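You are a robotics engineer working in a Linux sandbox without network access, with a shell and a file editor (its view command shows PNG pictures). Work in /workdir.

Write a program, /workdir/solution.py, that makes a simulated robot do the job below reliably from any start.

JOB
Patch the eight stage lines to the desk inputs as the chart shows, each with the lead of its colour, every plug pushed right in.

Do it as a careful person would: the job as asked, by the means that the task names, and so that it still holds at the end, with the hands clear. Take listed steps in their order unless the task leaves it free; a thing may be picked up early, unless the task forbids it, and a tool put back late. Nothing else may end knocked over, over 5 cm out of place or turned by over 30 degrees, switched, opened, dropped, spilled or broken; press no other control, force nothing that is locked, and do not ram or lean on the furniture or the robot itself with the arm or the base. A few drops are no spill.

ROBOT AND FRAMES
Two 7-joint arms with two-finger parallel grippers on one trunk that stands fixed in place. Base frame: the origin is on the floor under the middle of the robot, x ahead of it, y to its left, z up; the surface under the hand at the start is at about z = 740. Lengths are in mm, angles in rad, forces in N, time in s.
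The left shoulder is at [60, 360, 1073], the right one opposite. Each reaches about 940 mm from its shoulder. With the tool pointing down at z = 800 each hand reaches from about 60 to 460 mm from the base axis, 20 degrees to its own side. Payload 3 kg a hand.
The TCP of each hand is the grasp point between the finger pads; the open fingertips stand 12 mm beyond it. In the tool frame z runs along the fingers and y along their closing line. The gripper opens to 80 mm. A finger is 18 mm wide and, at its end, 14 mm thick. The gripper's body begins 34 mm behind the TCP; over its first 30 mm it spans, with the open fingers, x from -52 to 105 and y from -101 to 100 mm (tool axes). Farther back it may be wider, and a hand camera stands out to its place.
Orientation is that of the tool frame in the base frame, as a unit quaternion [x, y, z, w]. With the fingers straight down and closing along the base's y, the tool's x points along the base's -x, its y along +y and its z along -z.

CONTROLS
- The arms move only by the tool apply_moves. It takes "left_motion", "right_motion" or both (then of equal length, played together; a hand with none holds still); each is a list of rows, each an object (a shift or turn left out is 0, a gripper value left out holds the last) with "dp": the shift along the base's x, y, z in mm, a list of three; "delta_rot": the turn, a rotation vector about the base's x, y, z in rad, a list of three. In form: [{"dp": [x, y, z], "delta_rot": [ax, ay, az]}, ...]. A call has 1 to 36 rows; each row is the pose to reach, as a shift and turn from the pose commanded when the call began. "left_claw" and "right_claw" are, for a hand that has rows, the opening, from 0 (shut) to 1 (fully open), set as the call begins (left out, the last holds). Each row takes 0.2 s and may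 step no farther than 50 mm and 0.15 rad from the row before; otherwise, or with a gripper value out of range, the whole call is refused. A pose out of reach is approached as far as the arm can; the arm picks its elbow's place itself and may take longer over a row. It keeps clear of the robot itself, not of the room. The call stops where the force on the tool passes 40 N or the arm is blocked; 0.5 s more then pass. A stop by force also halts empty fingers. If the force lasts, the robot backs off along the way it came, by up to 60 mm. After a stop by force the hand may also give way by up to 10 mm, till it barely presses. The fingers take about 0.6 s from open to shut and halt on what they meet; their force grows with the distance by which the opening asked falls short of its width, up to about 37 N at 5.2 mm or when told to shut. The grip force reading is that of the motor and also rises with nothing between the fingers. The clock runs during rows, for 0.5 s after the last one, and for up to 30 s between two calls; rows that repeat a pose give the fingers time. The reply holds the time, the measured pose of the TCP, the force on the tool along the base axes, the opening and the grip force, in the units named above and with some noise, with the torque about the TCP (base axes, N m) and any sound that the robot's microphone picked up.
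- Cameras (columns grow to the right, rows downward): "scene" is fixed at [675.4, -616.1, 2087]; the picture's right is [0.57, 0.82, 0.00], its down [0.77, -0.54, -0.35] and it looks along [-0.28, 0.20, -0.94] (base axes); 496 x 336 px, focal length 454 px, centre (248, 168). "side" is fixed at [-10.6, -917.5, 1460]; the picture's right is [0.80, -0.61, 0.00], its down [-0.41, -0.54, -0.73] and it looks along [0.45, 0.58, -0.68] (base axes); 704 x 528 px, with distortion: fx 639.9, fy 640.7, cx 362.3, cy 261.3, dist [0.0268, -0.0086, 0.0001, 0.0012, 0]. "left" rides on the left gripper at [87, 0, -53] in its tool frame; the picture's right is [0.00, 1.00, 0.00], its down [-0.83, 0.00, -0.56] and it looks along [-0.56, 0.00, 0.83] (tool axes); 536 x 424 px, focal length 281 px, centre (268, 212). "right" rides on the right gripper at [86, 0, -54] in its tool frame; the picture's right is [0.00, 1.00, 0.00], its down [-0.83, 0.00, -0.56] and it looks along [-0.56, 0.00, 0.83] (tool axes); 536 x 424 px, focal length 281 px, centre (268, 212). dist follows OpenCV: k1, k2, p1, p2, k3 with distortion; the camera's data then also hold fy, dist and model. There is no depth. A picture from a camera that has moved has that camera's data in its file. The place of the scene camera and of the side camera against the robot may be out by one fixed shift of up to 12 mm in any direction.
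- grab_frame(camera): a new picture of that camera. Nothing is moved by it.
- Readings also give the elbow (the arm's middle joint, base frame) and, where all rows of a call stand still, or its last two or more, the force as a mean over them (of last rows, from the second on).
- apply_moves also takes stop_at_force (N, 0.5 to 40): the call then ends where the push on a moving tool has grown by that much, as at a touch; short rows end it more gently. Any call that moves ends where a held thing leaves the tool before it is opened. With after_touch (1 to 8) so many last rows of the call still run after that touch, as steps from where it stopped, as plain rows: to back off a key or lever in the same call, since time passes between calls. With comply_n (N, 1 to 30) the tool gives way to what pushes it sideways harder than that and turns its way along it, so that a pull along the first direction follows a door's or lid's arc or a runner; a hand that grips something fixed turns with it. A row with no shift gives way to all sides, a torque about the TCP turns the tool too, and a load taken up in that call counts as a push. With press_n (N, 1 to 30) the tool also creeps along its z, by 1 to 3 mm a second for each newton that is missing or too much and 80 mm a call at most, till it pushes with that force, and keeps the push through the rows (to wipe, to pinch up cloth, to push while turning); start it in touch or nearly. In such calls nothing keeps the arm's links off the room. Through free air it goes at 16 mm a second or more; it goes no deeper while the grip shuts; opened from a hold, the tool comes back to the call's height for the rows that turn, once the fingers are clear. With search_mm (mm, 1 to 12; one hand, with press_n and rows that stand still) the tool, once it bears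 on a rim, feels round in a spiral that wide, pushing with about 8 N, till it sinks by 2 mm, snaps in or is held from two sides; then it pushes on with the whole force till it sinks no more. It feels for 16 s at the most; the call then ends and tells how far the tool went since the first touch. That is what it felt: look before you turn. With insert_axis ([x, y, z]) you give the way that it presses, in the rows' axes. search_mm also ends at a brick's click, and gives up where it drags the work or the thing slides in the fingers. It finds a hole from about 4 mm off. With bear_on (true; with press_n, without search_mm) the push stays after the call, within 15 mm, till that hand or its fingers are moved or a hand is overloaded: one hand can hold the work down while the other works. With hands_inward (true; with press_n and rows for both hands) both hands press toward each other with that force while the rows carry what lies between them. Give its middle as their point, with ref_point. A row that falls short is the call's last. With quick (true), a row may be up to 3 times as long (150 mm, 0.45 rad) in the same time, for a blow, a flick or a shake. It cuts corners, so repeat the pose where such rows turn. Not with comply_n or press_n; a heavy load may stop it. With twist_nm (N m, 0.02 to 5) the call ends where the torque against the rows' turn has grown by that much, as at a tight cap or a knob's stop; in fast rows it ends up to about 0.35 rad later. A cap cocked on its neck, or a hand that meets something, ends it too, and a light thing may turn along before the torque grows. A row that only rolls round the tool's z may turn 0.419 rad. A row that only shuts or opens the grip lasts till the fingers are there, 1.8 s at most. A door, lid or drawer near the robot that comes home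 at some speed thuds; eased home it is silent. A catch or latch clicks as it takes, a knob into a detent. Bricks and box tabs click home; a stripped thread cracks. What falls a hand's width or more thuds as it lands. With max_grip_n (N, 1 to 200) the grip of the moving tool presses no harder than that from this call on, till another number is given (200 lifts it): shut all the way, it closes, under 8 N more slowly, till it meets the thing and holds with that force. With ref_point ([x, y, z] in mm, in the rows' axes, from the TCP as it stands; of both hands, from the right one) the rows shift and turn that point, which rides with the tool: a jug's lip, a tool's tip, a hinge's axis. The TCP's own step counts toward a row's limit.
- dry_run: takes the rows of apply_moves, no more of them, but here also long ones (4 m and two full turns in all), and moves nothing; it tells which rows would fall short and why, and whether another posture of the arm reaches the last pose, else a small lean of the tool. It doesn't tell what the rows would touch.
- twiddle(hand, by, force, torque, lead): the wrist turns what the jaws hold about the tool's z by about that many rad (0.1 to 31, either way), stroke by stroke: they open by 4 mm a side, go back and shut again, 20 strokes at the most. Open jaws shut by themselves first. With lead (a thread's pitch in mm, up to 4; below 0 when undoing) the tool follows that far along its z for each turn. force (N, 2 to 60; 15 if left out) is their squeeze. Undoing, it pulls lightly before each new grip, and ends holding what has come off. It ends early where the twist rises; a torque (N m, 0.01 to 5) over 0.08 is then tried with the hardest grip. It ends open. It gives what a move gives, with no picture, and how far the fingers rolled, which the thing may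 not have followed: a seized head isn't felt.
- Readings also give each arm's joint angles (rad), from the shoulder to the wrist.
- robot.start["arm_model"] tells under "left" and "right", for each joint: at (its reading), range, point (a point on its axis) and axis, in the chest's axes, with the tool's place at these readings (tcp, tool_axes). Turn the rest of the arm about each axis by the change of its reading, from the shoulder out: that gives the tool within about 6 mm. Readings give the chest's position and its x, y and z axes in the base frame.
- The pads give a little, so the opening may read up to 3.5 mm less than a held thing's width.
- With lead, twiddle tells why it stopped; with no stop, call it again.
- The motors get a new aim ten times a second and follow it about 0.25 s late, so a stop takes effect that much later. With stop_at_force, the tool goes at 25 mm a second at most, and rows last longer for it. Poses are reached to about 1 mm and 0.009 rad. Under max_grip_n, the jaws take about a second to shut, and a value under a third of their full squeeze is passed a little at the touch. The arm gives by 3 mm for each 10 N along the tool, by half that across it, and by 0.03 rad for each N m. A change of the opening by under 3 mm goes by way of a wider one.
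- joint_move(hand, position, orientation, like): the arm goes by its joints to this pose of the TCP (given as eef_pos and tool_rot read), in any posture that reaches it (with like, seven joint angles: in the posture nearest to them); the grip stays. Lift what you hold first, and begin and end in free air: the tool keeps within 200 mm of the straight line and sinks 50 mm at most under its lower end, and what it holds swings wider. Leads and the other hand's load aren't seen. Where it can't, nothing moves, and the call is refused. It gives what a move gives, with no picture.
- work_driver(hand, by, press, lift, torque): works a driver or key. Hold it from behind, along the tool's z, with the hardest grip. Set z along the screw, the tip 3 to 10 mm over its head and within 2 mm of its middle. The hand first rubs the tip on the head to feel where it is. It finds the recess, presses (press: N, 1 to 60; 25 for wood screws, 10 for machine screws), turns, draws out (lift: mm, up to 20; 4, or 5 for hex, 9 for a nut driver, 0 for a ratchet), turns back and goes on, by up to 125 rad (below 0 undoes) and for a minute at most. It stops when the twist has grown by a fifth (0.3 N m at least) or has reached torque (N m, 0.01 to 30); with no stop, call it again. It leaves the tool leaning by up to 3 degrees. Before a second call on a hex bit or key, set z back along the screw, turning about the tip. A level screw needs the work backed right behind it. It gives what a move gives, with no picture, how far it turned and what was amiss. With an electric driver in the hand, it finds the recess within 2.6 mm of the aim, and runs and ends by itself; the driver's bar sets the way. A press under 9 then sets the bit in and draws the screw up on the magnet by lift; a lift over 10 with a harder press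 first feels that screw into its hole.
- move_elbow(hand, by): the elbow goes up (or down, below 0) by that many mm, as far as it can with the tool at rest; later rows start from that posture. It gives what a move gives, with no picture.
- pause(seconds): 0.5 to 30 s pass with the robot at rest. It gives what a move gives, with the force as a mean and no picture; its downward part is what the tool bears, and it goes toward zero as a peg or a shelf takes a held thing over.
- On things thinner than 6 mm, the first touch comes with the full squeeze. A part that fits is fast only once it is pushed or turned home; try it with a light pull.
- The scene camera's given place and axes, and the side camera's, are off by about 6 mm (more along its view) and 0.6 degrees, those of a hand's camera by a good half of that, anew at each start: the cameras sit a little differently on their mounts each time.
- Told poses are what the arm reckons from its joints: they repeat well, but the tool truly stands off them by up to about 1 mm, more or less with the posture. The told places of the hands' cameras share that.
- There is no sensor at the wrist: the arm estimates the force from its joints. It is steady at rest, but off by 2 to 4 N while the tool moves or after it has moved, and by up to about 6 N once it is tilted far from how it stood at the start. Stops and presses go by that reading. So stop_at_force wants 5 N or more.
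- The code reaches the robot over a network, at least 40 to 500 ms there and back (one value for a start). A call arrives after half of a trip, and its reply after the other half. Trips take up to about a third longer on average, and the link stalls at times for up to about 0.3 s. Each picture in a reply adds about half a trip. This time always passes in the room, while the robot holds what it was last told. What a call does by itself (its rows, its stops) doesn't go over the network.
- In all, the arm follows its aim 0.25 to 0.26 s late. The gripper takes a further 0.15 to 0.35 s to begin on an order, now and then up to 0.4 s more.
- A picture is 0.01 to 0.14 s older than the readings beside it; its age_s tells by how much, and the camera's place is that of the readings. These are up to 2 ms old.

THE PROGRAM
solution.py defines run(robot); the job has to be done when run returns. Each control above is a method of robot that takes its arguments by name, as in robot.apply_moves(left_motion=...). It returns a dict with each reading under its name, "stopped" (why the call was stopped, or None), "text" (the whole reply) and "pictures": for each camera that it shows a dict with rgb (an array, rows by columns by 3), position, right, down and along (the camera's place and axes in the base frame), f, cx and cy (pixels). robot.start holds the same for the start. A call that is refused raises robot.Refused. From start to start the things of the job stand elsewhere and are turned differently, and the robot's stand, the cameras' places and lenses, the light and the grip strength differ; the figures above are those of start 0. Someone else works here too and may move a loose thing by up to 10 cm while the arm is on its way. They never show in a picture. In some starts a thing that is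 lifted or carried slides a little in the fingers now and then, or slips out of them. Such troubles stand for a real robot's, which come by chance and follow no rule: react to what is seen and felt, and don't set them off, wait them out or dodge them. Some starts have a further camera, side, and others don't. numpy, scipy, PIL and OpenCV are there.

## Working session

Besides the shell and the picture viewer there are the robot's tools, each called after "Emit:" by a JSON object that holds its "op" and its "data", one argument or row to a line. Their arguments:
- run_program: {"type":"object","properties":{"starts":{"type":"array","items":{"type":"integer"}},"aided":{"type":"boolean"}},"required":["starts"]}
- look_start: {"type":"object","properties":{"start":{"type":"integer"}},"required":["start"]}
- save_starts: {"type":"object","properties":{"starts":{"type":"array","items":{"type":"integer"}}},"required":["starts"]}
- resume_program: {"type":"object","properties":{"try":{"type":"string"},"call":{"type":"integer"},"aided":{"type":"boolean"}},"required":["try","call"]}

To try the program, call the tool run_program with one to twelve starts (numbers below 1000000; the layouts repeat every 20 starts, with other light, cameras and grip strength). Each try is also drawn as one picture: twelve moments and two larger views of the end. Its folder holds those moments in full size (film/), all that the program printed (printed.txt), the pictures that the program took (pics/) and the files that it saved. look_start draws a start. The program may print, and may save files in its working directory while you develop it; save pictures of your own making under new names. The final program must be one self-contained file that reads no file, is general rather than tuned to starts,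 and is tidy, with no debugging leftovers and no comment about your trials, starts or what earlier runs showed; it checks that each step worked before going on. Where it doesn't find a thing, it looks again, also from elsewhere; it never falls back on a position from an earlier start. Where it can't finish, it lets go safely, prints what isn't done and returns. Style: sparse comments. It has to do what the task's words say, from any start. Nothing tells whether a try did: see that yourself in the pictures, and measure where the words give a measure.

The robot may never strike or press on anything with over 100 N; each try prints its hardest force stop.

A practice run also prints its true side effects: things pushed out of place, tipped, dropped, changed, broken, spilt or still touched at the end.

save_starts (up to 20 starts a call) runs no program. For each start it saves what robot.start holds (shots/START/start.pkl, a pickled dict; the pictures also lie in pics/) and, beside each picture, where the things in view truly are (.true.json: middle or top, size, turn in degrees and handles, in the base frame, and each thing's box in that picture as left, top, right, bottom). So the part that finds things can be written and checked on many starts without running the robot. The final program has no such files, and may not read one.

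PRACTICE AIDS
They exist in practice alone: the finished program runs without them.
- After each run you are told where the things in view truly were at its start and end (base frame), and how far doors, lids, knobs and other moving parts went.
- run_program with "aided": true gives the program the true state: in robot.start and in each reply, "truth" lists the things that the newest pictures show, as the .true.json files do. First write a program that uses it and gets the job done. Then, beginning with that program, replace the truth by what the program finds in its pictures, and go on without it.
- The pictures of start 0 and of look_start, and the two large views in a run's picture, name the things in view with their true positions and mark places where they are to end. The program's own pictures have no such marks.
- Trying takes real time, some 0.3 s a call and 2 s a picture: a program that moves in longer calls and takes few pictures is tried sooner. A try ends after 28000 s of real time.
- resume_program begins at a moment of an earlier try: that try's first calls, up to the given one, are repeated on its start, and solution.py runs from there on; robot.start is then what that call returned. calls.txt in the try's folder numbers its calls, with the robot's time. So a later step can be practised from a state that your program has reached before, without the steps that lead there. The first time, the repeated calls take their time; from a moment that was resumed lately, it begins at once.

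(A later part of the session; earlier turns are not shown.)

```bash
cd /workdir && ls && cat build.sh && wc -l src/* && cat src/a_head.py
```

```text
base.py
build.sh
e1.py
e2.py
e3.py
e4.py
geo.py
lib.py
m.py
mont.py
pics
runs
shots
solution.py
src
start0
t1.py
t2.py
t3.py
t4.py
tmp
#!/bin/bash
cd /workdir; cat src/a_head.py src/b_see.py src/c_hand.py src/d_job.py > solution.py
if [ "$1" != final ]; then cat src/z_debug.py >> solution.py; echo "_SIDE_NOTES = ($1)" >> solution.py; fi
python3 -c "import ast;ast.parse(open('solution.py').read())"
  198 src/a_head.py
  193 src/b_see.py
   89 src/c_hand.py
  255 src/d_job.py
   65 src/z_debug.py
  800 total
"""Patch the stage lines to the desk inputs as the chart shows.

The right arm picks each plug off the board, swings it upright between the
fingers against the wall of the patch box, measures it in the hand camera and
presses it into its jack. Lengths are in mm.
"""
import cv2
import numpy as np
from scipy.optimize import least_squares, linear_sum_assignment
from scipy.spatial.transform import Rotation

UP = np.array([0.0, 0.0, 1.0])

# The patch box in its own frame: x from the desk row to the stage row, z = 0 at the jacks' rims.
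PANEL_Z = 797.5
BOARD = -48.5
BOX_SIDE, BOX_END = 74.0, 149.0
PITCH, RING_R = 34.0, 9.0
JACKS = np.array([[x, (3.5 - k) * PITCH, 0.0] for x in (28.0, -28.0) for k in range(8)])
JACK_NAMES = 'ABCDEFGH12345678'

# A plug, measured from its tip.
SHAFT_R, BARREL_R = 3.175, 7.0
SHAFT_END, COLLAR_END, BARREL_END, BOOT_END = 30.0, 35.0, 64.0, 72.0

PALETTE = {
    'red': (200, 42, 36), 'orange': (228, 112, 38), 'yellow': (222, 175, 35), 'green': (48, 142, 62),
    'blue': (40, 80, 178), 'purple': (118, 60, 160), 'white': (222, 220, 214), 'grey': (135, 135, 133),
}


def unit(v):
    v = np.asarray(v, float)
    return v / np.maximum(np.linalg.norm(v, axis=-1, keepdims=True), 1e-9)


def turn(vec):
    return Rotation.from_rotvec(vec).as_matrix()


def turn_between(a, b):
    return Rotation.from_matrix(b @ a.T).as_rotvec()


def tool(yaw, tilt=0.0, roll=0.0):
    """Tool axes (degrees). Yaw 0 has the camera toward the robot; tilt raises the camera."""
    yaw, tilt, roll = np.radians([yaw, tilt, roll])
    return turn([0, 0, yaw]) @ turn([0, tilt, 0]) @ turn([roll, 0, 0]) @ np.diag([-1.0, 1.0, -1.0])


def opponent(rgb):
    """Log brightness and two log colour differences, which shadows hardly change."""
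    lg = np.log(np.asarray(rgb, np.float32) + 14.0)
    r, g, b = lg[..., 0], lg[..., 1], lg[..., 2]
    return np.stack([(r + g + b) / 3, r - g, (r + g) / 2 - b], -1)


class View:
    """A picture with its camera's place, corrected by the error of the camera's mount."""

    def __init__(self, pic, mount=None):
        self.rgb = np.ascontiguousarray(pic['rgb'])
        self.f = float(pic['f'])
        self.centre = np.array([pic['cx'], pic['cy']], float) - 0.5
        self.told_pos = np.array(pic['position'], float)
        self.told_axes = np.column_stack([pic['right'], pic['down'], pic['along']]).astype(float)
        self.feat = cv2.GaussianBlur(opponent(self.rgb), (0, 0), 0.7)
        self.remount(np.zeros(6) if mount is None else mount)

    def remount(self, mount):
        self.pos = self.told_pos + self.told_axes @ mount[:3]
        self.axes = self.told_axes @ turn(mount[3:])

    def project(self, points):
        c = (np.asarray(points, float) - self.pos) @ self.axes
        return self.centre + self.f * c[..., :2] / np.maximum(c[..., 2:], 1.0)

    def inside(self, points, margin=2):
        uv = self.project(points)
        size = np.array(self.rgb.shape[1::-1])
        return np.all((uv >= margin) & (uv < size - margin), -1)

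    def sample(self, points, image=None):
        image = self.feat if image is None else image
        uv = self.project(points).astype(np.float32)
        flat = uv.reshape(uv.shape[0], -1, 2)
        out = cv2.remap(image, flat, None, cv2.INTER_LINEAR, borderMode=cv2.BORDER_REPLICATE)
        return out.reshape(uv.shape[:-1] + image.shape[2:])


def plane_grid(centre, half, step):
    """Points of a level square; rows run along x, columns along y."""
    t = np.arange(-half, half + step / 2, step)
    x, y = np.meshgrid(t, t, indexing='ij')
    return np.asarray(centre, float) + np.stack([x, y, 0 * x], -1)


class Box:
    def __init__(self, origin, yaw):
        self.origin, self.yaw = np.array(origin, float), float(yaw)
        self.axes = turn([0, 0, np.radians(yaw)])

    def world(self, p):
        return self.origin + np.asarray(p, float) @ self.axes.T

    def local(self, p):
        return (np.asarray(p, float) - self.origin) @ self.axes

    def tool(self, yaw, tilt=0.0, roll=0.0):
        return tool(self.yaw + yaw, tilt, roll)


def find_box(view, around):
    """Best match of two rows of bright rings on a dark panel; returns (score up to 1, box)."""
    step = 2.0
    grid = plane_grid([around[0], around[1], PANEL_Z], 480, step)
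    light = view.sample(grid)[..., 0]
    r = np.linalg.norm(plane_grid([0, 0, 0], 18, step), axis=-1)
    disc, halo = (r > 3) & (r < RING_R), (r > RING_R + 2) & (r < RING_R + 6)
    rings = cv2.filter2D(light, -1, (disc / disc.sum() - halo / halo.sum()).astype(np.float32))
    rings = np.clip(rings / 0.45, -1, 1) * view.inside(grid)
    gaps = np.vstack([JACKS + [0, PITCH / 2, 0], JACKS[[7, 15]] - [0, PITCH / 2, 0], JACKS[:8] * [0.3, 1, 1]])
    pad = 80
    rings = np.pad(rings, pad).astype(np.float32)
    bright = np.maximum(rings, 0)
    n = len(grid)
    best = (-1.0, None)
    for yaw in np.arange(-45, 46, 1.5):
        score = np.zeros((n, n), np.float32)
        for points, image, sign in ((JACKS, rings, 1), (gaps, bright, -1)):
            for i, j, _ in np.rint(points @ turn([0, 0, np.radians(yaw)]).T / step).astype(int) + pad:
                score += image[i:i + n, j:j + n] * np.float32(sign / len(points))
        i = np.unravel_index(np.argmax(score), score.shape)
        if score[i] > best[0]:
            best = (float(score[i]), Box(grid[i], yaw))
    return best


def ring_centre(view, guess, reach):
    """Centre of the jack's ring within `reach` of the guess, on the guess's level, or None."""
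    step = 0.5
    grid = plane_grid(guess, reach + RING_R + 3, step)
    if not view.inside(guess, 12):
        return None
    light = view.sample(grid)[..., 0]
    r = np.linalg.norm(plane_grid([0, 0, 0], RING_R + 3, step), axis=-1)
    on, off = (r > 5) & (r < RING_R - 0.5), (r > RING_R + 0.5) & (r < RING_R + 3)
    score = cv2.filter2D(light, -1, (on / on.sum() - off / off.sum()).astype(np.float32))
    score[np.linalg.norm(grid - guess, axis=-1) > reach] = -1
    centre = grid[np.unravel_index(np.argmax(score), score.shape)]
    angle = np.linspace(0, 2 * np.pi, 36, endpoint=False)
    rays = np.stack([np.cos(angle), np.sin(angle), 0 * angle], -1)
    radii = np.arange(RING_R - 2.5, RING_R + 2.6, 0.2)
    points = centre + rays[:, None] * radii[:, None]
    profile = np.exp(view.sample(points)[..., 0])
    fall = np.maximum(profile[:, :-1] - profile[:, 1:], 0) ** 2
    edge = fall @ (radii[:-1] + 0.1) / (fall.sum(1) + 1e-9)
    good = (profile[:, :4].mean(1) > 1.25 * profile[:, -4:].mean(1)) & view.inside(points[:, -1])
    design = np.column_stack([rays[:, :2], np.ones(len(rays))])
    for limit in (0.9, 0.5, 0.4):
        if good.sum() < 24:
            return None
        fit = np.linalg.lstsq(design[good], edge[good], rcond=None)[0]
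        good &= np.abs(design @ fit - edge) < limit
    if good.sum() < 24 or abs(fit[2] - RING_R) > 0.9:
        return None
    return centre + [fit[0], fit[1], 0.0]


def calibrate(views, box):
    """Fit the camera's mount and the box to the rings in several views; returns (mount, box, error)."""
    x = np.r_[np.zeros(6), box.origin, box.yaw]
    for reach in (12.0, 4.0, 2.5):
        jacks = Box(x[6:9], x[9]).world(JACKS)
        sights = []
        for view in views:
            view.remount(x[:6])
            found = [(k, ring_centre(view, jack, reach)) for k, jack in enumerate(jacks)]
            found = [(k, c) for k, c in found if c is not None]
            if len(found) >= 4:
                sights.append((view, [k for k, _ in found], view.project([c for _, c in found])))
        if len(sights) < 3:
            return np.zeros(6), box, np.inf

        def errors(x):
            jacks = Box(x[6:9], x[9]).world(JACKS)
            out = [x[:3] / 15, x[3:6] / 0.03]
            for view, index, uv in sights:
                view.remount(x[:6])
                out.append((view.project(jacks[index]) - uv).ravel())
            return np.concatenate(out)

        fit = least_squares(errors, x, loss='soft_l1', f_scale=0.7, x_scale=[1, 1, 1, .01, .01, .01, 1, 1, 1, .3])
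        x = fit.x
    for view in views:
        view.remount(x[:6])
    return x[:6], Box(x[6:9], x[9]), float(np.sqrt(np.mean(fit.fun[6:] ** 2)))
```

```bash
cd /workdir && cat src/b_see.py
```

```text
def name_colours(rgb):
    """Names for eight colours that are the palette in some order, and the worst misfit."""
    seen, known = opponent(rgb), opponent(list(PALETTE.values()))
    seen, known = seen - seen.mean(0), known - known.mean(0)
    seen[:, 1:] *= known[:, 1:].std() / max(seen[:, 1:].std(), 1e-3)
    cost = np.linalg.norm(seen[:, None] - known, axis=-1)
    rows, columns = linear_sum_assignment(cost ** 2)
    return [list(PALETTE)[k] for k in columns], cost[rows, columns].max()


def read_chart(view):
    """Read the chart's diagram; returns {colour: (stage jack, desk jack)} or None."""
    light = view.feat[..., 0]
    paper = cv2.GaussianBlur(cv2.dilate(light, np.ones((61, 61))), (0, 0), 15)
    up, right = view.axes[2, :2], -view.axes[1, :2]
    dots = np.float32([[0.1 + 0.1146 * k, v] for v in (0.309, 0.691) for k in range(8)])
    for depth in (0.75, 0.95, 0.55, 1.15):
        dark = cv2.morphologyEx((light < paper - depth).astype(np.uint8), cv2.MORPH_OPEN, np.ones((3, 3)))
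        for outline in cv2.findContours(dark, cv2.RETR_LIST, cv2.CHAIN_APPROX_NONE)[0]:
            hull = cv2.convexHull(outline)
            quad = cv2.approxPolyDP(hull, 0.02 * cv2.arcLength(hull, True), True)[:, 0].astype(np.float32)
            if len(quad) != 4 or cv2.contourArea(quad) < 5000:
                continue
            order = [np.argmax(quad @ (unit(right) * a + unit(up) * b)) for a, b in ((-1, 1), (1, 1), (1, -1), (-1, -1))]
            if len(set(order)) < 4:
                continue
            warp = cv2.getPerspectiveTransform(np.float32([[0, 0], [1, 0], [1, 1], [0, 1]]), quad[order])
            spots = np.clip(cv2.perspectiveTransform(dots[None], warp)[0], 0, np.array(light.shape[::-1]) - 1)
            rgb = np.array([cv2.getRectSubPix(view.rgb, (3, 3), tuple(map(float, s))).mean((0, 1)) for s in spots])
            (stage, misfit_a), (desk, misfit_b) = name_colours(rgb[:8]), name_colours(rgb[8:])
            if max(misfit_a, misfit_b) < 0.4:
                return {c: (stage.index(c), 8 + desk.index(c)) for c in PALETTE}
    return None


class Plug:
    """A plug's tip, and its axis from the tip toward the cable."""

    def __init__(self, tip, axis, score=0.0, colour=None):
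        self.tip, self.axis, self.score, self.colour = np.array(tip, float), unit(axis), score, colour

    def at(self, s):
        return self.tip + np.multiply.outer(s, self.axis)

    @property
    def middle(self):
        return self.at(50.0)


def plug_edges():
    """A plug's edges as (weight, sign, points); a point is (s, radius, angle, step in s, step in radius).

    The angle runs round the plug from the side that faces the camera. With a sign, the step must lead to brighter.
    """
    edges = []
    for side in (-90, 90):
        for first, last, r0, r1, weight, sign in (
                (36, 43, 7, 7, 1, 0), (44, 51, 7, 7, 1, 0), (53, 60, 7, 7, 1, 0), (31, 34, 7, 7, .5, 0),
                (4, 14, SHAFT_R, SHAFT_R, .8, 0), (16, 27, SHAFT_R, SHAFT_R, .8, 0), (66, 71, 4.2, 3.4, 1, 1)):
            edges.append((weight, sign, [(s, r, side, 0, 1) for s, r in np.linspace((first, r0), (last, r1), 4)]))
        edges.append((.4, 0, [(SHAFT_END, r, side, -1, 0) for r in (5, 5.5, 6, 6.5)]))
        edges.append((.7, 0, [(COLLAR_END, 7, side * a, 1, 0) for a in (.1, .25, .4, .55)]))
    edges.append((2, 1, [(BARREL_END, 4.6, a, -1, 0) for a in (-40, -15, 15, 40)]))
    edges.append((.7, 1, [(BOOT_END, 3.0, a, 1, 0) for a in (-15, -5, 5, 15)]))
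    edges.append((.7, 0, [(0.3, r, 90, -1, 0) for r in (-1.2, -.4, .4, 1.2)]))
    weight, sign, points = zip(*edges)
    return np.array(weight) / sum(weight), np.array(sign), np.array(points, float)


EDGE_WEIGHT, EDGE_SIGN, EDGE_POINTS = plug_edges()
BOOT_EDGES = EDGE_POINTS[:, 0, 0] == 66
BARREL_POINTS = np.array([(s, 7, a) for s in (39, 45, 51, 57) for a in (-35, 0, 35)], float)


def on_plug(view, tips, axes, s, r, angle):
    """Points on the surface of each of several plugs, as the view's camera faces them."""
    side = unit(np.cross(axes, tips + 40 * axes - view.pos))
    face = np.cross(axes, side)
    a = np.radians(angle)
    local = np.stack([s, r * np.cos(a), r * np.sin(a)], -1)
    out = tips[:, None] + local.reshape(-1, 3) @ np.stack([axes, face, side], 1)
    return out.reshape((len(tips),) + local.shape)


def colour_misfit(feat, colour):
    """How far colours (as from opponent) are from a lead's colour in hue and strength; 1 is the limit."""
    want = opponent(PALETTE[colour])[1:]
    size = np.linalg.norm(want)
    if size < 0.2:
        return np.linalg.norm(feat[..., 1:], axis=-1) / 0.3
    along, across = feat[..., 1:] @ want / size, feat[..., 1:] @ [-want[1], want[0]] / size
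    hue = np.arctan2(across, along) / (0.3 if want[1] > 0.5 else 0.5)
    return np.hypot(hue, np.maximum(0.8 - along / size, 0) / 0.45)


def plug_scores(view, tips, axes, gap, colour=None, weight=EDGE_WEIGHT):
    """How well plugs at these poses fit the picture's edges, sampled `gap` to either side."""
    s, r, angle, ds, dr = np.moveaxis(EDGE_POINTS, -1, 0)
    inner, outer = (view.sample(on_plug(view, tips, axes, s + g * ds, r + g * dr, angle)) for g in (-gap, gap))
    step = (outer - inner).mean(2)
    size = np.linalg.norm(step * [1, 1.3, 1.3], axis=-1)
    size = np.where(EDGE_SIGN > 0, np.maximum(step[..., 0], 0) * 0.6, size)
    score = (size / (size + 0.2)) @ weight
    barrel = view.sample(on_plug(view, tips, axes, *BARREL_POINTS.T))
    score -= 0.25 * np.minimum(barrel.std(1) @ [0.6, 1, 1], 1)
    boot = inner[:, BOOT_EDGES, :, 0].mean((1, 2))
    score -= 0.5 * np.clip(0.3 - (barrel[..., 0].mean(1) - boot), 0, 0.5)
    if colour:
        score -= 0.15 * np.clip(colour_misfit(barrel, colour) - 0.6, 0, 1.5).mean(1)
    return score


def refine_plug(views, plug, spread, colour=None, rounds=7):
    """Climb to the best pose near a guess; spread is (level, height, heading, slope) in mm and rad."""
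    rng = np.random.default_rng(0)
    mean = np.r_[plug.at(45.0), np.arctan2(plug.axis[1], plug.axis[0]), np.arcsin(np.clip(plug.axis[2], -1, 1))]
    root = np.diag([spread[0], *spread]).astype(float)
    scale = np.linalg.norm(views[-1].pos - mean[:3]) / views[-1].f
    for k in range(rounds + 1):
        x = mean + rng.standard_normal((160, 5)) @ root.T if k < rounds else mean[None]
        axes = np.stack([np.cos(x[:, 3]) * np.cos(x[:, 4]), np.sin(x[:, 3]) * np.cos(x[:, 4]), np.sin(x[:, 4])], -1)
        tips = x[:, :3] - 45 * axes
        gap = max(2.0 - 0.3 * k, 1.4 * scale, 0.9)
        score = np.mean([plug_scores(v, tips, axes, gap, colour) for v in views], 0)
        if k == rounds:
            return Plug(tips[0], axes[0], float(score[0]), colour)
        best = x[np.argsort(score)[-16:]]
        offsets = best - mean
        root = np.linalg.cholesky(0.6 * offsets.T @ offsets / len(best) + 0.12 * root @ root.T + 1e-10 * np.eye(5))
        mean = best.mean(0)


def peaks(image, floor, count, size):
    top = (image >= cv2.dilate(image, np.ones((size, size)))) & (image > floor)
    index = np.argwhere(top)
    return index[np.argsort(-image[top])[:count]]


def plug_seeds(view, centre, half, colour):
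    """Spots of a level that look like a boot or a barrel, each with its distance from the plug's tip."""
    grid = plane_grid(centre, half, 1.5)
    feat = view.sample(grid)
    seen = view.inside(grid, 4)
    light = np.ascontiguousarray(feat[..., 0])

    def blur(image, mm):
        return cv2.GaussianBlur(image, (0, 0), mm / 1.5)

    boots = blur(cv2.morphologyEx(light, cv2.MORPH_BLACKHAT, cv2.getStructuringElement(cv2.MORPH_ELLIPSE, (9, 9))), 2.5)
    seeds = [(grid[i, j], 68.0) for i, j in peaks(boots * seen, 0.15, 60, 7)]
    if colour:
        match = blur(np.exp(-colour_misfit(feat, colour) ** 2).astype(np.float32), 4)
        if colour in ('white', 'grey'):
            match *= np.clip(blur(light, 4) - blur(light, 14), 0, 0.5) * 2
        seeds += [(grid[i, j], 49.5) for i, j in peaks((match - 0.5 * blur(match, 14)) * seen, 0.1, 14, 7)]
    return seeds


def find_plugs(view, centre, half, colour=None, slopes=(0.05,), count=6):
    """Plugs that rest on the level of `centre` with their tips, best first."""
    centre = np.asarray(centre, float)
    seeds = plug_seeds(view, centre + [0, 0, BARREL_R], half, colour)
    if not seeds:
        return []
    heading = np.radians(np.arange(0, 360, 7.5))
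    axes = np.concatenate([np.stack([np.cos(heading) * np.cos(e), np.sin(heading) * np.cos(e), np.sin(e) + 0 * heading], -1)
                           for e in slopes])
    guesses = []
    for point, s in seeds:
        height = centre[2] + np.maximum(BARREL_R + (s - SHAFT_END) * axes[:, 2], SHAFT_R + s * axes[:, 2])
        ray = point - view.pos
        tips = view.pos + np.outer((height - view.pos[2]) / ray[2], ray) - s * axes
        score = plug_scores(view, tips, axes, 2.2, colour)
        k = np.argmax(score)
        guesses.append(Plug(tips[k], axes[k], score[k]))
    guesses.sort(key=lambda p: -p.score)
    found = [refine_plug([view], p, (1.8, 0.5, 0.07, 0.03), colour) for p in guesses[:count]]
    kept = []
    for plug in sorted(found, key=lambda p: -p.score):
        if all(np.linalg.norm(plug.middle - other.middle) > 13 for other in kept):
            kept.append(plug)
    return kept


def barrel_colour(view, plug):
    """The barrel's colour (as from opponent) and how much brighter it is than its surroundings."""
    tips, axes = plug.tip[None], plug.axis[None]
    s, r, angle = BARREL_POINTS.T
    barrel = np.median(view.sample(on_plug(view, tips, axes, s, r, angle))[0], 0)
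    around = view.sample(on_plug(view, tips, axes, s, r + 7 + angle / 20, np.where(np.arange(len(s)) % 2, 90, -90)))[0]
    return barrel, barrel[0] - np.percentile(around[:, 0], 70)
```

```bash
cd /workdir && cat src/c_hand.py src/d_job.py src/z_debug.py
```

```text
class Hand:
    """One arm, with the pose that it was last told to take."""

    def __init__(self, robot, side):
        self.robot, self.side = robot, side
        self.reply = robot.start
        self.pos, self.rot = self.measured()

    def read(self, name):
        return self.reply[f'{self.side}_{name}']

    def measured(self):
        return np.array(self.read('eef_pos'), float), Rotation.from_quat(self.read('tool_rot')).as_matrix()

    def steps(self, poses, step):
        out, (pos, rot) = [], (self.pos, self.rot)
        for goal, goal_rot in poses:
            shift, swing = np.asarray(goal, float) - pos, turn_between(rot, goal_rot)
            count = int(np.ceil(max(np.linalg.norm(shift) / step, np.linalg.norm(swing) / 0.145, 1e-6)))
            out += [(pos + shift * k / count, turn(swing * k / count) @ rot) for k in range(1, count + 1)]
            pos, rot = out[-1]
        return out

    def rows(self, poses):
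        rows = [{'dp': (p - self.pos).tolist(), 'delta_rot': turn_between(self.rot, r).tolist()} for p, r in poses]
        return {f'{self.side}_motion': rows}

    def can_reach(self, *poses):
        return 'fall short' not in self.robot.dry_run(**self.rows(poses))['text']

    def go(self, *poses, step=48.0, hold=0, opening=None, **options):
        """Move through the poses; True if the last one was reached."""
        todo = self.steps(poses or [(self.pos, self.rot)], step)
        todo += todo[-1:] * hold
        if opening is not None:
            options[f'{self.side}_claw'] = opening / 80
        for first in range(0, len(todo), 36):
            part = todo[first:first + 36]
            self.reply = self.robot.apply_moves(**self.rows(part), **options)
            self.pos, self.rot = part[-1]
            pos, rot = self.measured()
            if self.reply['stopped'] or 'press_n' in options or 'short' in self.reply['text']:
                self.pos, self.rot = pos, rot
                return False
        return True

    def shift(self, by, **options):
        return self.go((self.pos + by, self.rot), **options)

    def picture(self):
        return self.robot.grab_frame(camera=self.side)['pictures'][self.side]


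def block_points(x, y, z):
    axes = [np.linspace(a, b, int(np.ceil(abs(b - a) / 11)) + 1) for a, b in (x, y, z)]
    return np.stack(np.meshgrid(*axes), -1).reshape(-1, 3)


HAND_POINTS = np.vstack([block_points((-32, 32), (-101, 101), (-36, -58)),
                         block_points((-52, -32), (-17, 17), (-35, -70)),
                         block_points((68, 105), (-18, 18), (-36, -70))])
CAMERA_AT = np.array([86.0, 0.0, -54.0])
SHOULDER = np.array([60.0, -360.0, 1073.0])


def finger_points(opening):
    inner = opening / 2
    one = np.vstack([block_points((-9, 9), (inner, inner + 14), (-9, 12)),
                     block_points((-10, 10), (inner + 10, inner + 26), (-22, -34))])
    return np.vstack([one, one * [1, -1, 1]])


def wrist_room(pos, rot):
    """Distance from the shoulder to the wrist; the elbow folds no further than to about 215."""
    arm = pos - 210 * rot[:, 2] - SHOULDER
    along = arm @ rot[:, 2]
    return np.hypot(along, np.sqrt(max(arm @ arm - along ** 2, 0)) - 88)


def eased(pos, rot):
    """The pose, with the wrist leaned away from the shoulder where the arm would be folded up."""
    axis = np.cross(UP, unit((pos - SHOULDER) * [1, 1, 0]))
    for lean in np.radians(np.arange(0, 31, 2.0)):
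        leaned = turn(axis * lean) @ rot
        if wrist_room(pos, leaned) > 235:
            break
    return pos, leaned


GRIP_AT = 56.0
PAD_DEPTH = 6.0
LANE_X = -135.0
CARRY_Z = 300.0
LIGHT_GRIP = 12


class Job:
    def __init__(self, robot):
        self.robot = robot
        self.hand = Hand(robot, 'right')
        self.mount = np.zeros(6)
        self.box = self.chart = None
        self.loose = {}
        self.seated = {}
        self.yaw = 0.0

    def look(self):
        return View(self.hand.picture(), self.mount)

    def pose(self, p, yaw, tilt=0.0):
        return eased(self.box.world(p), self.box.tool(yaw, tilt))

    def here(self):
        return self.box.local(self.hand.pos)

    def route(self, start, yaw0, goal, yaw1, tilt0=0.0, tilt1=0.0):
        """Poses along a straight line that turn the wrist by way of the yaws between."""
        start, goal = np.asarray(start, float), np.asarray(goal, float)
        count = int(np.ceil(max(np.linalg.norm(goal - start) / 140, abs(yaw1 - yaw0) / 24, 1)))
        self.yaw = yaw1
        return [self.pose(start + (goal - start) * t, yaw0 + (yaw1 - yaw0) * t, tilt0 + (tilt1 - tilt0) * t)
                for t in np.arange(1, count + 1) / count]

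    def fly(self, goal, yaw, tilt=0.0, level=130.0, **options):
        """Go to a place by way of a level that is clear of the plugs and their leads."""
        start, goal = self.here(), np.asarray(goal, float)
        above, over = (np.r_[p[:2], max(p[2], level)] for p in (start, goal))
        poses = [self.pose(above, self.yaw)] if above[2] > start[2] + 1 else []
        poses += self.route(above, self.yaw, over, yaw, 0.0, tilt)
        if over[2] > goal[2] + 1:
            poses.append(self.pose(goal, yaw, tilt))
        return self.hand.go(*poses, **options)

    def survey(self):
        Hand(self.robot, 'left').go(([380, 430, 1100], tool(0)))
        self.hand.go(([410, -280, 1100], tool(0)))
        views = [self.look()]
        score, self.box = find_box(views[0], [500, -280])
        self.fly([0, 0, 205], 0, -22)
        self.chart = read_chart(self.look())
        for place, yaw, tilt in (([20, 0, 110], 0, 15), ([0, 60, 110], -60, 0)):
            self.fly(place, yaw, tilt, level=0)
            views.append(self.look())
        self.fly([-20, 250, 160], -90, 10)
        sides = [self.look()]
        for place in ([0, 90, 95], [0, -70, 95]):
            self.fly(place, 90, level=0)
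            views.append(self.look())
        self.fly([-20, -250, 160], 90, 10)
        sides.append(self.look())
        self.mount, self.box, error = calibrate(views + sides, self.box)
        for colour in PALETTE:
            found = [p for view, y in zip(sides, (240, -240)) for p in self.plugs_in(view, colour, [-20, y, BOARD], 220)]
            self.loose[colour] = sorted(found, key=lambda p: -p.score)[:2]
        self.note('survey', score, error, self.mount, self.box.origin, self.chart,
                  {c: [(self.box.local(p.middle).round(), round(p.score, 2)) for p in v] for c, v in self.loose.items()})

    def note(self, *what):
        pass

    def plugs_in(self, view, colour, around, half, slopes=(0.05,)):
        """Plugs of a colour that the view shows."""
        good = []
        for plug in find_plugs(view, self.box.world(around), half, colour, slopes):
            feat, brighter = barrel_colour(view, plug)
            shade = {'white': brighter > 0.3, 'grey': brighter < 0.42}.get(colour, True)
            if plug.score > 0.42 and colour_misfit(feat, colour) < 1 and shade:
                good.append(plug)
        return good

    def clearance(self, points):
        """Least distance from points to the box and the plugs in it."""
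        p = self.box.local(points)
        gap = np.maximum(np.maximum(np.abs(p[:, 0]) - BOX_SIDE, np.abs(p[:, 1]) - BOX_END), p[:, 2] + 1.5)
        for jack in self.seated:
            gap = np.minimum(gap, np.maximum(np.linalg.norm(p[:, :2] - JACKS[jack, :2], axis=1) - BARREL_R,
                                             p[:, 2] - (BOOT_END - SHAFT_END)))
        return gap.min()

    def plan_grip(self, plug, opening):
        """The best pose for gripping a plug with the camera on the cable's side: (cost, pos, rot, yaw)."""
        axis = plug.axis @ self.box.axes
        yaw = (np.degrees(np.arctan2(-axis[1], -axis[0])) + 125) % 360 - 125
        slope = np.degrees(np.arcsin(axis[2]))
        fingers = finger_points(opening)
        best = None
        for tilt in (-12, 0, 12, 24):
            for roll in (-12, -6, 0, 6, 12):
                rot = self.box.tool(yaw, tilt, roll)
                pos = plug.at(GRIP_AT) - rot[:, 2] * (PAD_DEPTH - 3)
                low = self.box.local(pos + finger_points(16) @ rot.T)[:, 2].min()
                back = max(BOARD + 0.5 - low, 0)
                pos = pos - rot[:, 2] * back
                body = pos + HAND_POINTS @ rot.T
                room = min(self.clearance(body), self.clearance(pos + fingers @ rot.T),
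                           self.box.local(body)[:, 2].min() - BOARD - 10)
                cost = 3 * max(4 - room, 0) + abs(tilt) / 10 + abs(roll) / 4 + max(back - 5, 0) + max(220 - wrist_room(pos, rot), 0) / 8
                if best is None or cost < best[0]:
                    best = (cost, pos, rot, yaw, 90 - slope + tilt)
        return best

    def pick(self, plug):
        colour = plug.colour
        cost, pos, rot, yaw, angle = self.plan_grip(plug, 30)
        self.fly(self.box.local(pos) + [0, 0, 75], yaw, opening=30)
        view = self.look()
        near = [p for p in self.plugs_in(view, colour, np.r_[self.box.local(plug.middle)[:2], BOARD], 60)
                if np.linalg.norm(p.middle - plug.middle) < 18]
        self.note('pick', view, near)
        if not near:
            return None
        plug = near[0]
        cost, pos, rot, self.yaw, angle = self.plan_grip(plug, 30)
        self.note('grip', cost, self.box.local(pos), self.yaw, angle)
        self.hand.go((pos + 25 * UP, rot), (pos + 8 * UP, rot), (pos, rot), step=30)
        self.hand.go(opening=0, max_grip_n=LIGHT_GRIP)
        return angle if self.holding() else None

    def holding(self):
        return 11 < self.hand.read('gripper_width') < 16

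    def pivot_poses(self, y, angle):
        """Poses that swing the plug upright in the fingers, its tip against the near wall."""
        tip = np.array([-BOX_SIDE - SHAFT_R, y, -16.0])
        lean0 = min(50.0, angle * 0.6)
        poses = []
        for t in (0, 0, 0.15, 0.3, 0.45, 0.6, 0.75, 0.88, 1):
            lean, tilt = np.radians(lean0 * (1 - t) + 1.5 * t), (angle - lean0) * (1 - t) - 5 * t
            rot = self.box.tool(0, tilt)
            pad = tip + GRIP_AT * np.array([-np.sin(lean), 0, np.cos(lean)]) - [0 if poses else 12, 0, 0]
            poses.append((self.box.world(pad) - PAD_DEPTH * rot[:, 2], rot))
        return poses

    def carry(self, y):
        """Lift the whole lead and trail its other plug into the lane before the box."""
        start = self.here()
        top = np.r_[start[:2], CARRY_Z]
        over = np.array([LANE_X, y - 150, CARRY_Z])
        poses = [self.pose(start + [0, 0, 60], self.yaw)] + self.route(start + [0, 0, 60], self.yaw, top, self.yaw)
        corner = np.array([LANE_X, start[1], CARRY_Z])
        poses += self.route(top, self.yaw, corner, self.yaw)
        poses += self.route(corner, self.yaw, over, 90)
        self.hand.go(*poses)
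        self.note('hanging')
        low = np.array([LANE_X, y + 20, 110])
        self.hand.go(*self.route(over, 90, over + [0, 10, -45], 90), *self.route(over + [0, 10, -45], 90, low, 90))
        self.note('laid')

    def upright(self, y, angle):
        poses = self.pivot_poses(y, angle)
        start, first = self.here(), self.box.local(poses[0][0])
        above = np.r_[start[:2], max(start[2], 60)]
        way = [self.pose(above, self.yaw)] + self.route(above, self.yaw, first + [-10, 0, 45], 0, 0, angle * 0.4)
        self.hand.go(*way, poses[0])
        self.note('at wall')
        self.hand.go(*poses[1:], step=12, hold=1)
        return self.holding()

    def insert(self, colour, jack):
        start = self.here()
        yaw = 90
        hover = JACKS[jack] + [0, 0, GRIP_AT + PAD_DEPTH + 28]
        off = start + [-6, 0, 0]
        up = np.r_[off[:2], 125]
        side = hover - [np.sign(hover[0]) * 14, 0, 0]
        poses = [(self.box.world(off), self.hand.rot), self.pose(up, 0)] + self.route(up, 0, np.r_[side[:2], 125], yaw)
        self.hand.go(*poses, self.pose(side, yaw), opening=0, max_grip_n=200)
        view = self.look()
        pos, rot = self.hand.measured()
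        plug = held_plug(view, pos, rot, colour)
        self.note('held', view, [plug], (plug.tip - pos) @ rot, np.degrees(plug.axis @ rot))
        tip = (plug.tip - pos) @ rot
        axis = plug.axis @ rot
        rot = turn(np.cross(rot @ (axis * [1, 0, 1]), UP)) @ self.box.tool(yaw)
        mouth = self.box.world(JACKS[jack]) - rot @ tip
        self.hand.go((mouth + 20 * UP, rot), (mouth + 6 * UP, rot), step=15)
        self.note('over', self.look(), [], self.hand.measured()[0] - mouth)
        self.hand.go((mouth - 12 * UP, rot), stop_at_force=12)
        depth = mouth[2] - self.hand.measured()[0][2]
        self.note('entered', depth, self.hand.read('force'))
        if depth < 6:
            self.hand.go(hold=2, press_n=22, search_mm=5, insert_axis=[0, 0, -1])
            self.note('searched', self.hand.reply['text'].split('\n')[-3:], self.hand.measured()[0] - mouth)
        else:
            self.hand.go((mouth - 30 * UP, rot), (mouth - 37 * UP, rot), step=4, hold=1)
        snapped = 'snap' in self.hand.reply['text']
        self.note('pushed', snapped, self.hand.measured()[0] - mouth, self.hand.read('force'))
        pos = self.hand.measured()[0]
        self.hand.go((np.r_[self.hand.pos[:2], pos[2]], self.hand.rot), opening=24, hold=3)
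        self.hand.shift(70 * UP)
        self.seated[jack] = colour
        return snapped

    def find_partner(self, colour, y):
        for place, yaw in (([-90, y - 40, 170], 0), ([-90, y + 80, 170], 0), ([-90, y - 160, 170], 0)):
            self.fly(place, yaw, 25, opening=80)
            view = self.look()
            found = self.plugs_in(view, colour, [LANE_X, y, BOARD], 260, (0.05, 0.4))
            self.note('partner', view, found)
            if found:
                return found[0]

    def patch(self, colour):
        far, near = self.chart[colour]
        y = JACKS[near, 1]
        plug = min(self.loose[colour], key=lambda p: abs(self.box.local(p.middle)[0]))
        angle = self.pick(plug)
        if angle is None:
            return False
        self.carry(y)
        if not (self.upright(y, angle) and self.insert(colour, near)):
            return False
        plug = self.find_partner(colour, y)
        angle = plug and self.pick(plug)
        if angle is None:
            return False
        return self.upright(y, angle) and self.insert(colour, far)


def held_plug(view, pos, rot, colour):
    rng = np.random.default_rng(0)
    mean, spread = np.array([0.0, 0.0, GRIP_AT + PAD_DEPTH, 0.0]), np.array([2.0, 0.6, 4.0, 0.08])
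    root = np.diag(spread)
    for k in range(12):
        x = mean + rng.standard_normal((300, 4)) @ root.T
        axes = np.stack([np.sin(x[:, 3]), 0 * x[:, 3], -np.cos(x[:, 3])], -1)
        tips = x[:, :3] * [1, 1, 0] + [0, 0, PAD_DEPTH] - (x[:, 2:3] - PAD_DEPTH) * axes
        score = plug_scores(view, pos + tips @ rot.T, axes @ rot.T, max(1.8 - 0.2 * k, 0.6), colour)
        order = np.argsort(score)[-25:]
        offsets = x[order] - mean
        root = np.linalg.cholesky(0.6 * offsets.T @ offsets / 25 + 0.15 * root @ root.T)
        mean = x[order].mean(0)
    return Plug(pos + rot @ tips[order].mean(0), rot @ axes[order].mean(0), score[order].mean(), colour)


def run(robot):
    job = Job(robot)
    job.survey()
    for colour in sorted(PALETTE, key=lambda c: -job.chart[c][1])[:3]:
        ok = job.patch(colour)
        print(colour, ok)
        if not ok:
            break


# ---- development wrapper ----
import pickle as _pk, time as _tm
np.set_printoptions(precision=1, suppress=True, linewidth=220)
_log = open('log.txt', 'w', buffering=1)
_state = {'n': 0, 'call': 0, 't0': _tm.time(), 'job': None}


class _Robot:
    def __init__(self, robot):
        self._r, self.start, self.Refused = robot, robot.start, robot.Refused

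    def __getattr__(self, name):
        def call(**kw):
            o = getattr(self._r, name)(**kw)
            _state['call'] += 1
            if 'right_eef_pos' in o and name != 'grab_frame':
                extra = [l for l in o['text'].split('\n') if not l.startswith(('time', 'left_', 'right_', 'chest', 'right joints', 'left joints', 'stops so'))]
                job = _state['job']
                p = np.array(o['right_eef_pos'])
                p = job.box.local(p) if job and job.box else p
                rows = len(kw.get('right_motion', []))
                print(f"    #{_state['call']} {name} t={o['time']:.1f} real={_tm.time() - _state['t0']:.0f} rows={rows} p={p} F={o['right_force']} w={o['right_gripper_width']} q={np.round(o['right_joint angles'], 1).tolist()}", *extra, file=_log)
            elif name == 'dry_run':
                print(f"    #{_state['call']} dry {o['text']}", file=_log)
            if 'truth' in o:
                _state['truth'] = o['truth']
            return o
        return call


def _note(self, *what):
    _state['job'] = self
    what = list(what)
    if len(what) > 1 and isinstance(what[1], View):
        _state['n'] += 1
        view, plugs = what[1], what[2]
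        name = f"n{_state['n']:03d}_{what[0].replace(' ', '_')}"
        pic = dict(rgb=view.rgb, f=view.f, cx=view.centre[0] + .5, cy=view.centre[1] + .5, position=view.told_pos,
                   right=view.told_axes[:, 0], down=view.told_axes[:, 1], along=view.told_axes[:, 2])
        _pk.dump(dict(pictures={'right': pic}, mount=self.mount, box=(self.box.origin, self.box.yaw), pose=self.hand.measured(),
                      plugs=[(p.tip, p.axis, p.score, p.colour) for p in plugs], seated=dict(self.seated), truth=_state.get('truth'),
                      width=self.hand.read('gripper_width')), open(name + '.pkl', 'wb'))
        im = view.rgb.copy()
        pr = np.array([(0, 2), (2, 3.175), (30, 3.175), (30, 7), (35, 7), (61, 7), (64, 4.5), (72, 3.3)], float)
        s, r = np.r_[pr[:, 0], pr[::-1, 0]], np.r_[pr[:, 1], -pr[::-1, 1]]
        for p in plugs:
            uv = view.project(on_plug(view, p.tip[None], p.axis[None], s, r, 90 + 0 * s)[0])
            cv2.polylines(im, [np.rint(uv * 16).astype(np.int32)], True, (255, 0, 255), 1, cv2.LINE_AA, 4)
        cv2.imwrite(name + '.jpg', im[:, :, ::-1])
        what[0:3] = [name, [(p.colour, self.box.local(p.middle), (p.axis @ self.box.axes * 100).round(), round(p.score, 2)) for p in plugs]]
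    elif what[0] in _SIDE_NOTES and 'side' in self.robot.start['pictures']:
        _state['n'] += 1
        cv2.imwrite(f"n{_state['n']:03d}_side_{what[0].replace(' ', '_')}.jpg", self.robot.grab_frame(camera='side')['pictures']['side']['rgb'][:, :, ::-1])
    print(*what, file=_log)


Job.note = _note
_run = run


def run(robot):
    _run(_Robot(robot))
    print('real', round(_tm.time() - _state['t0']))
```

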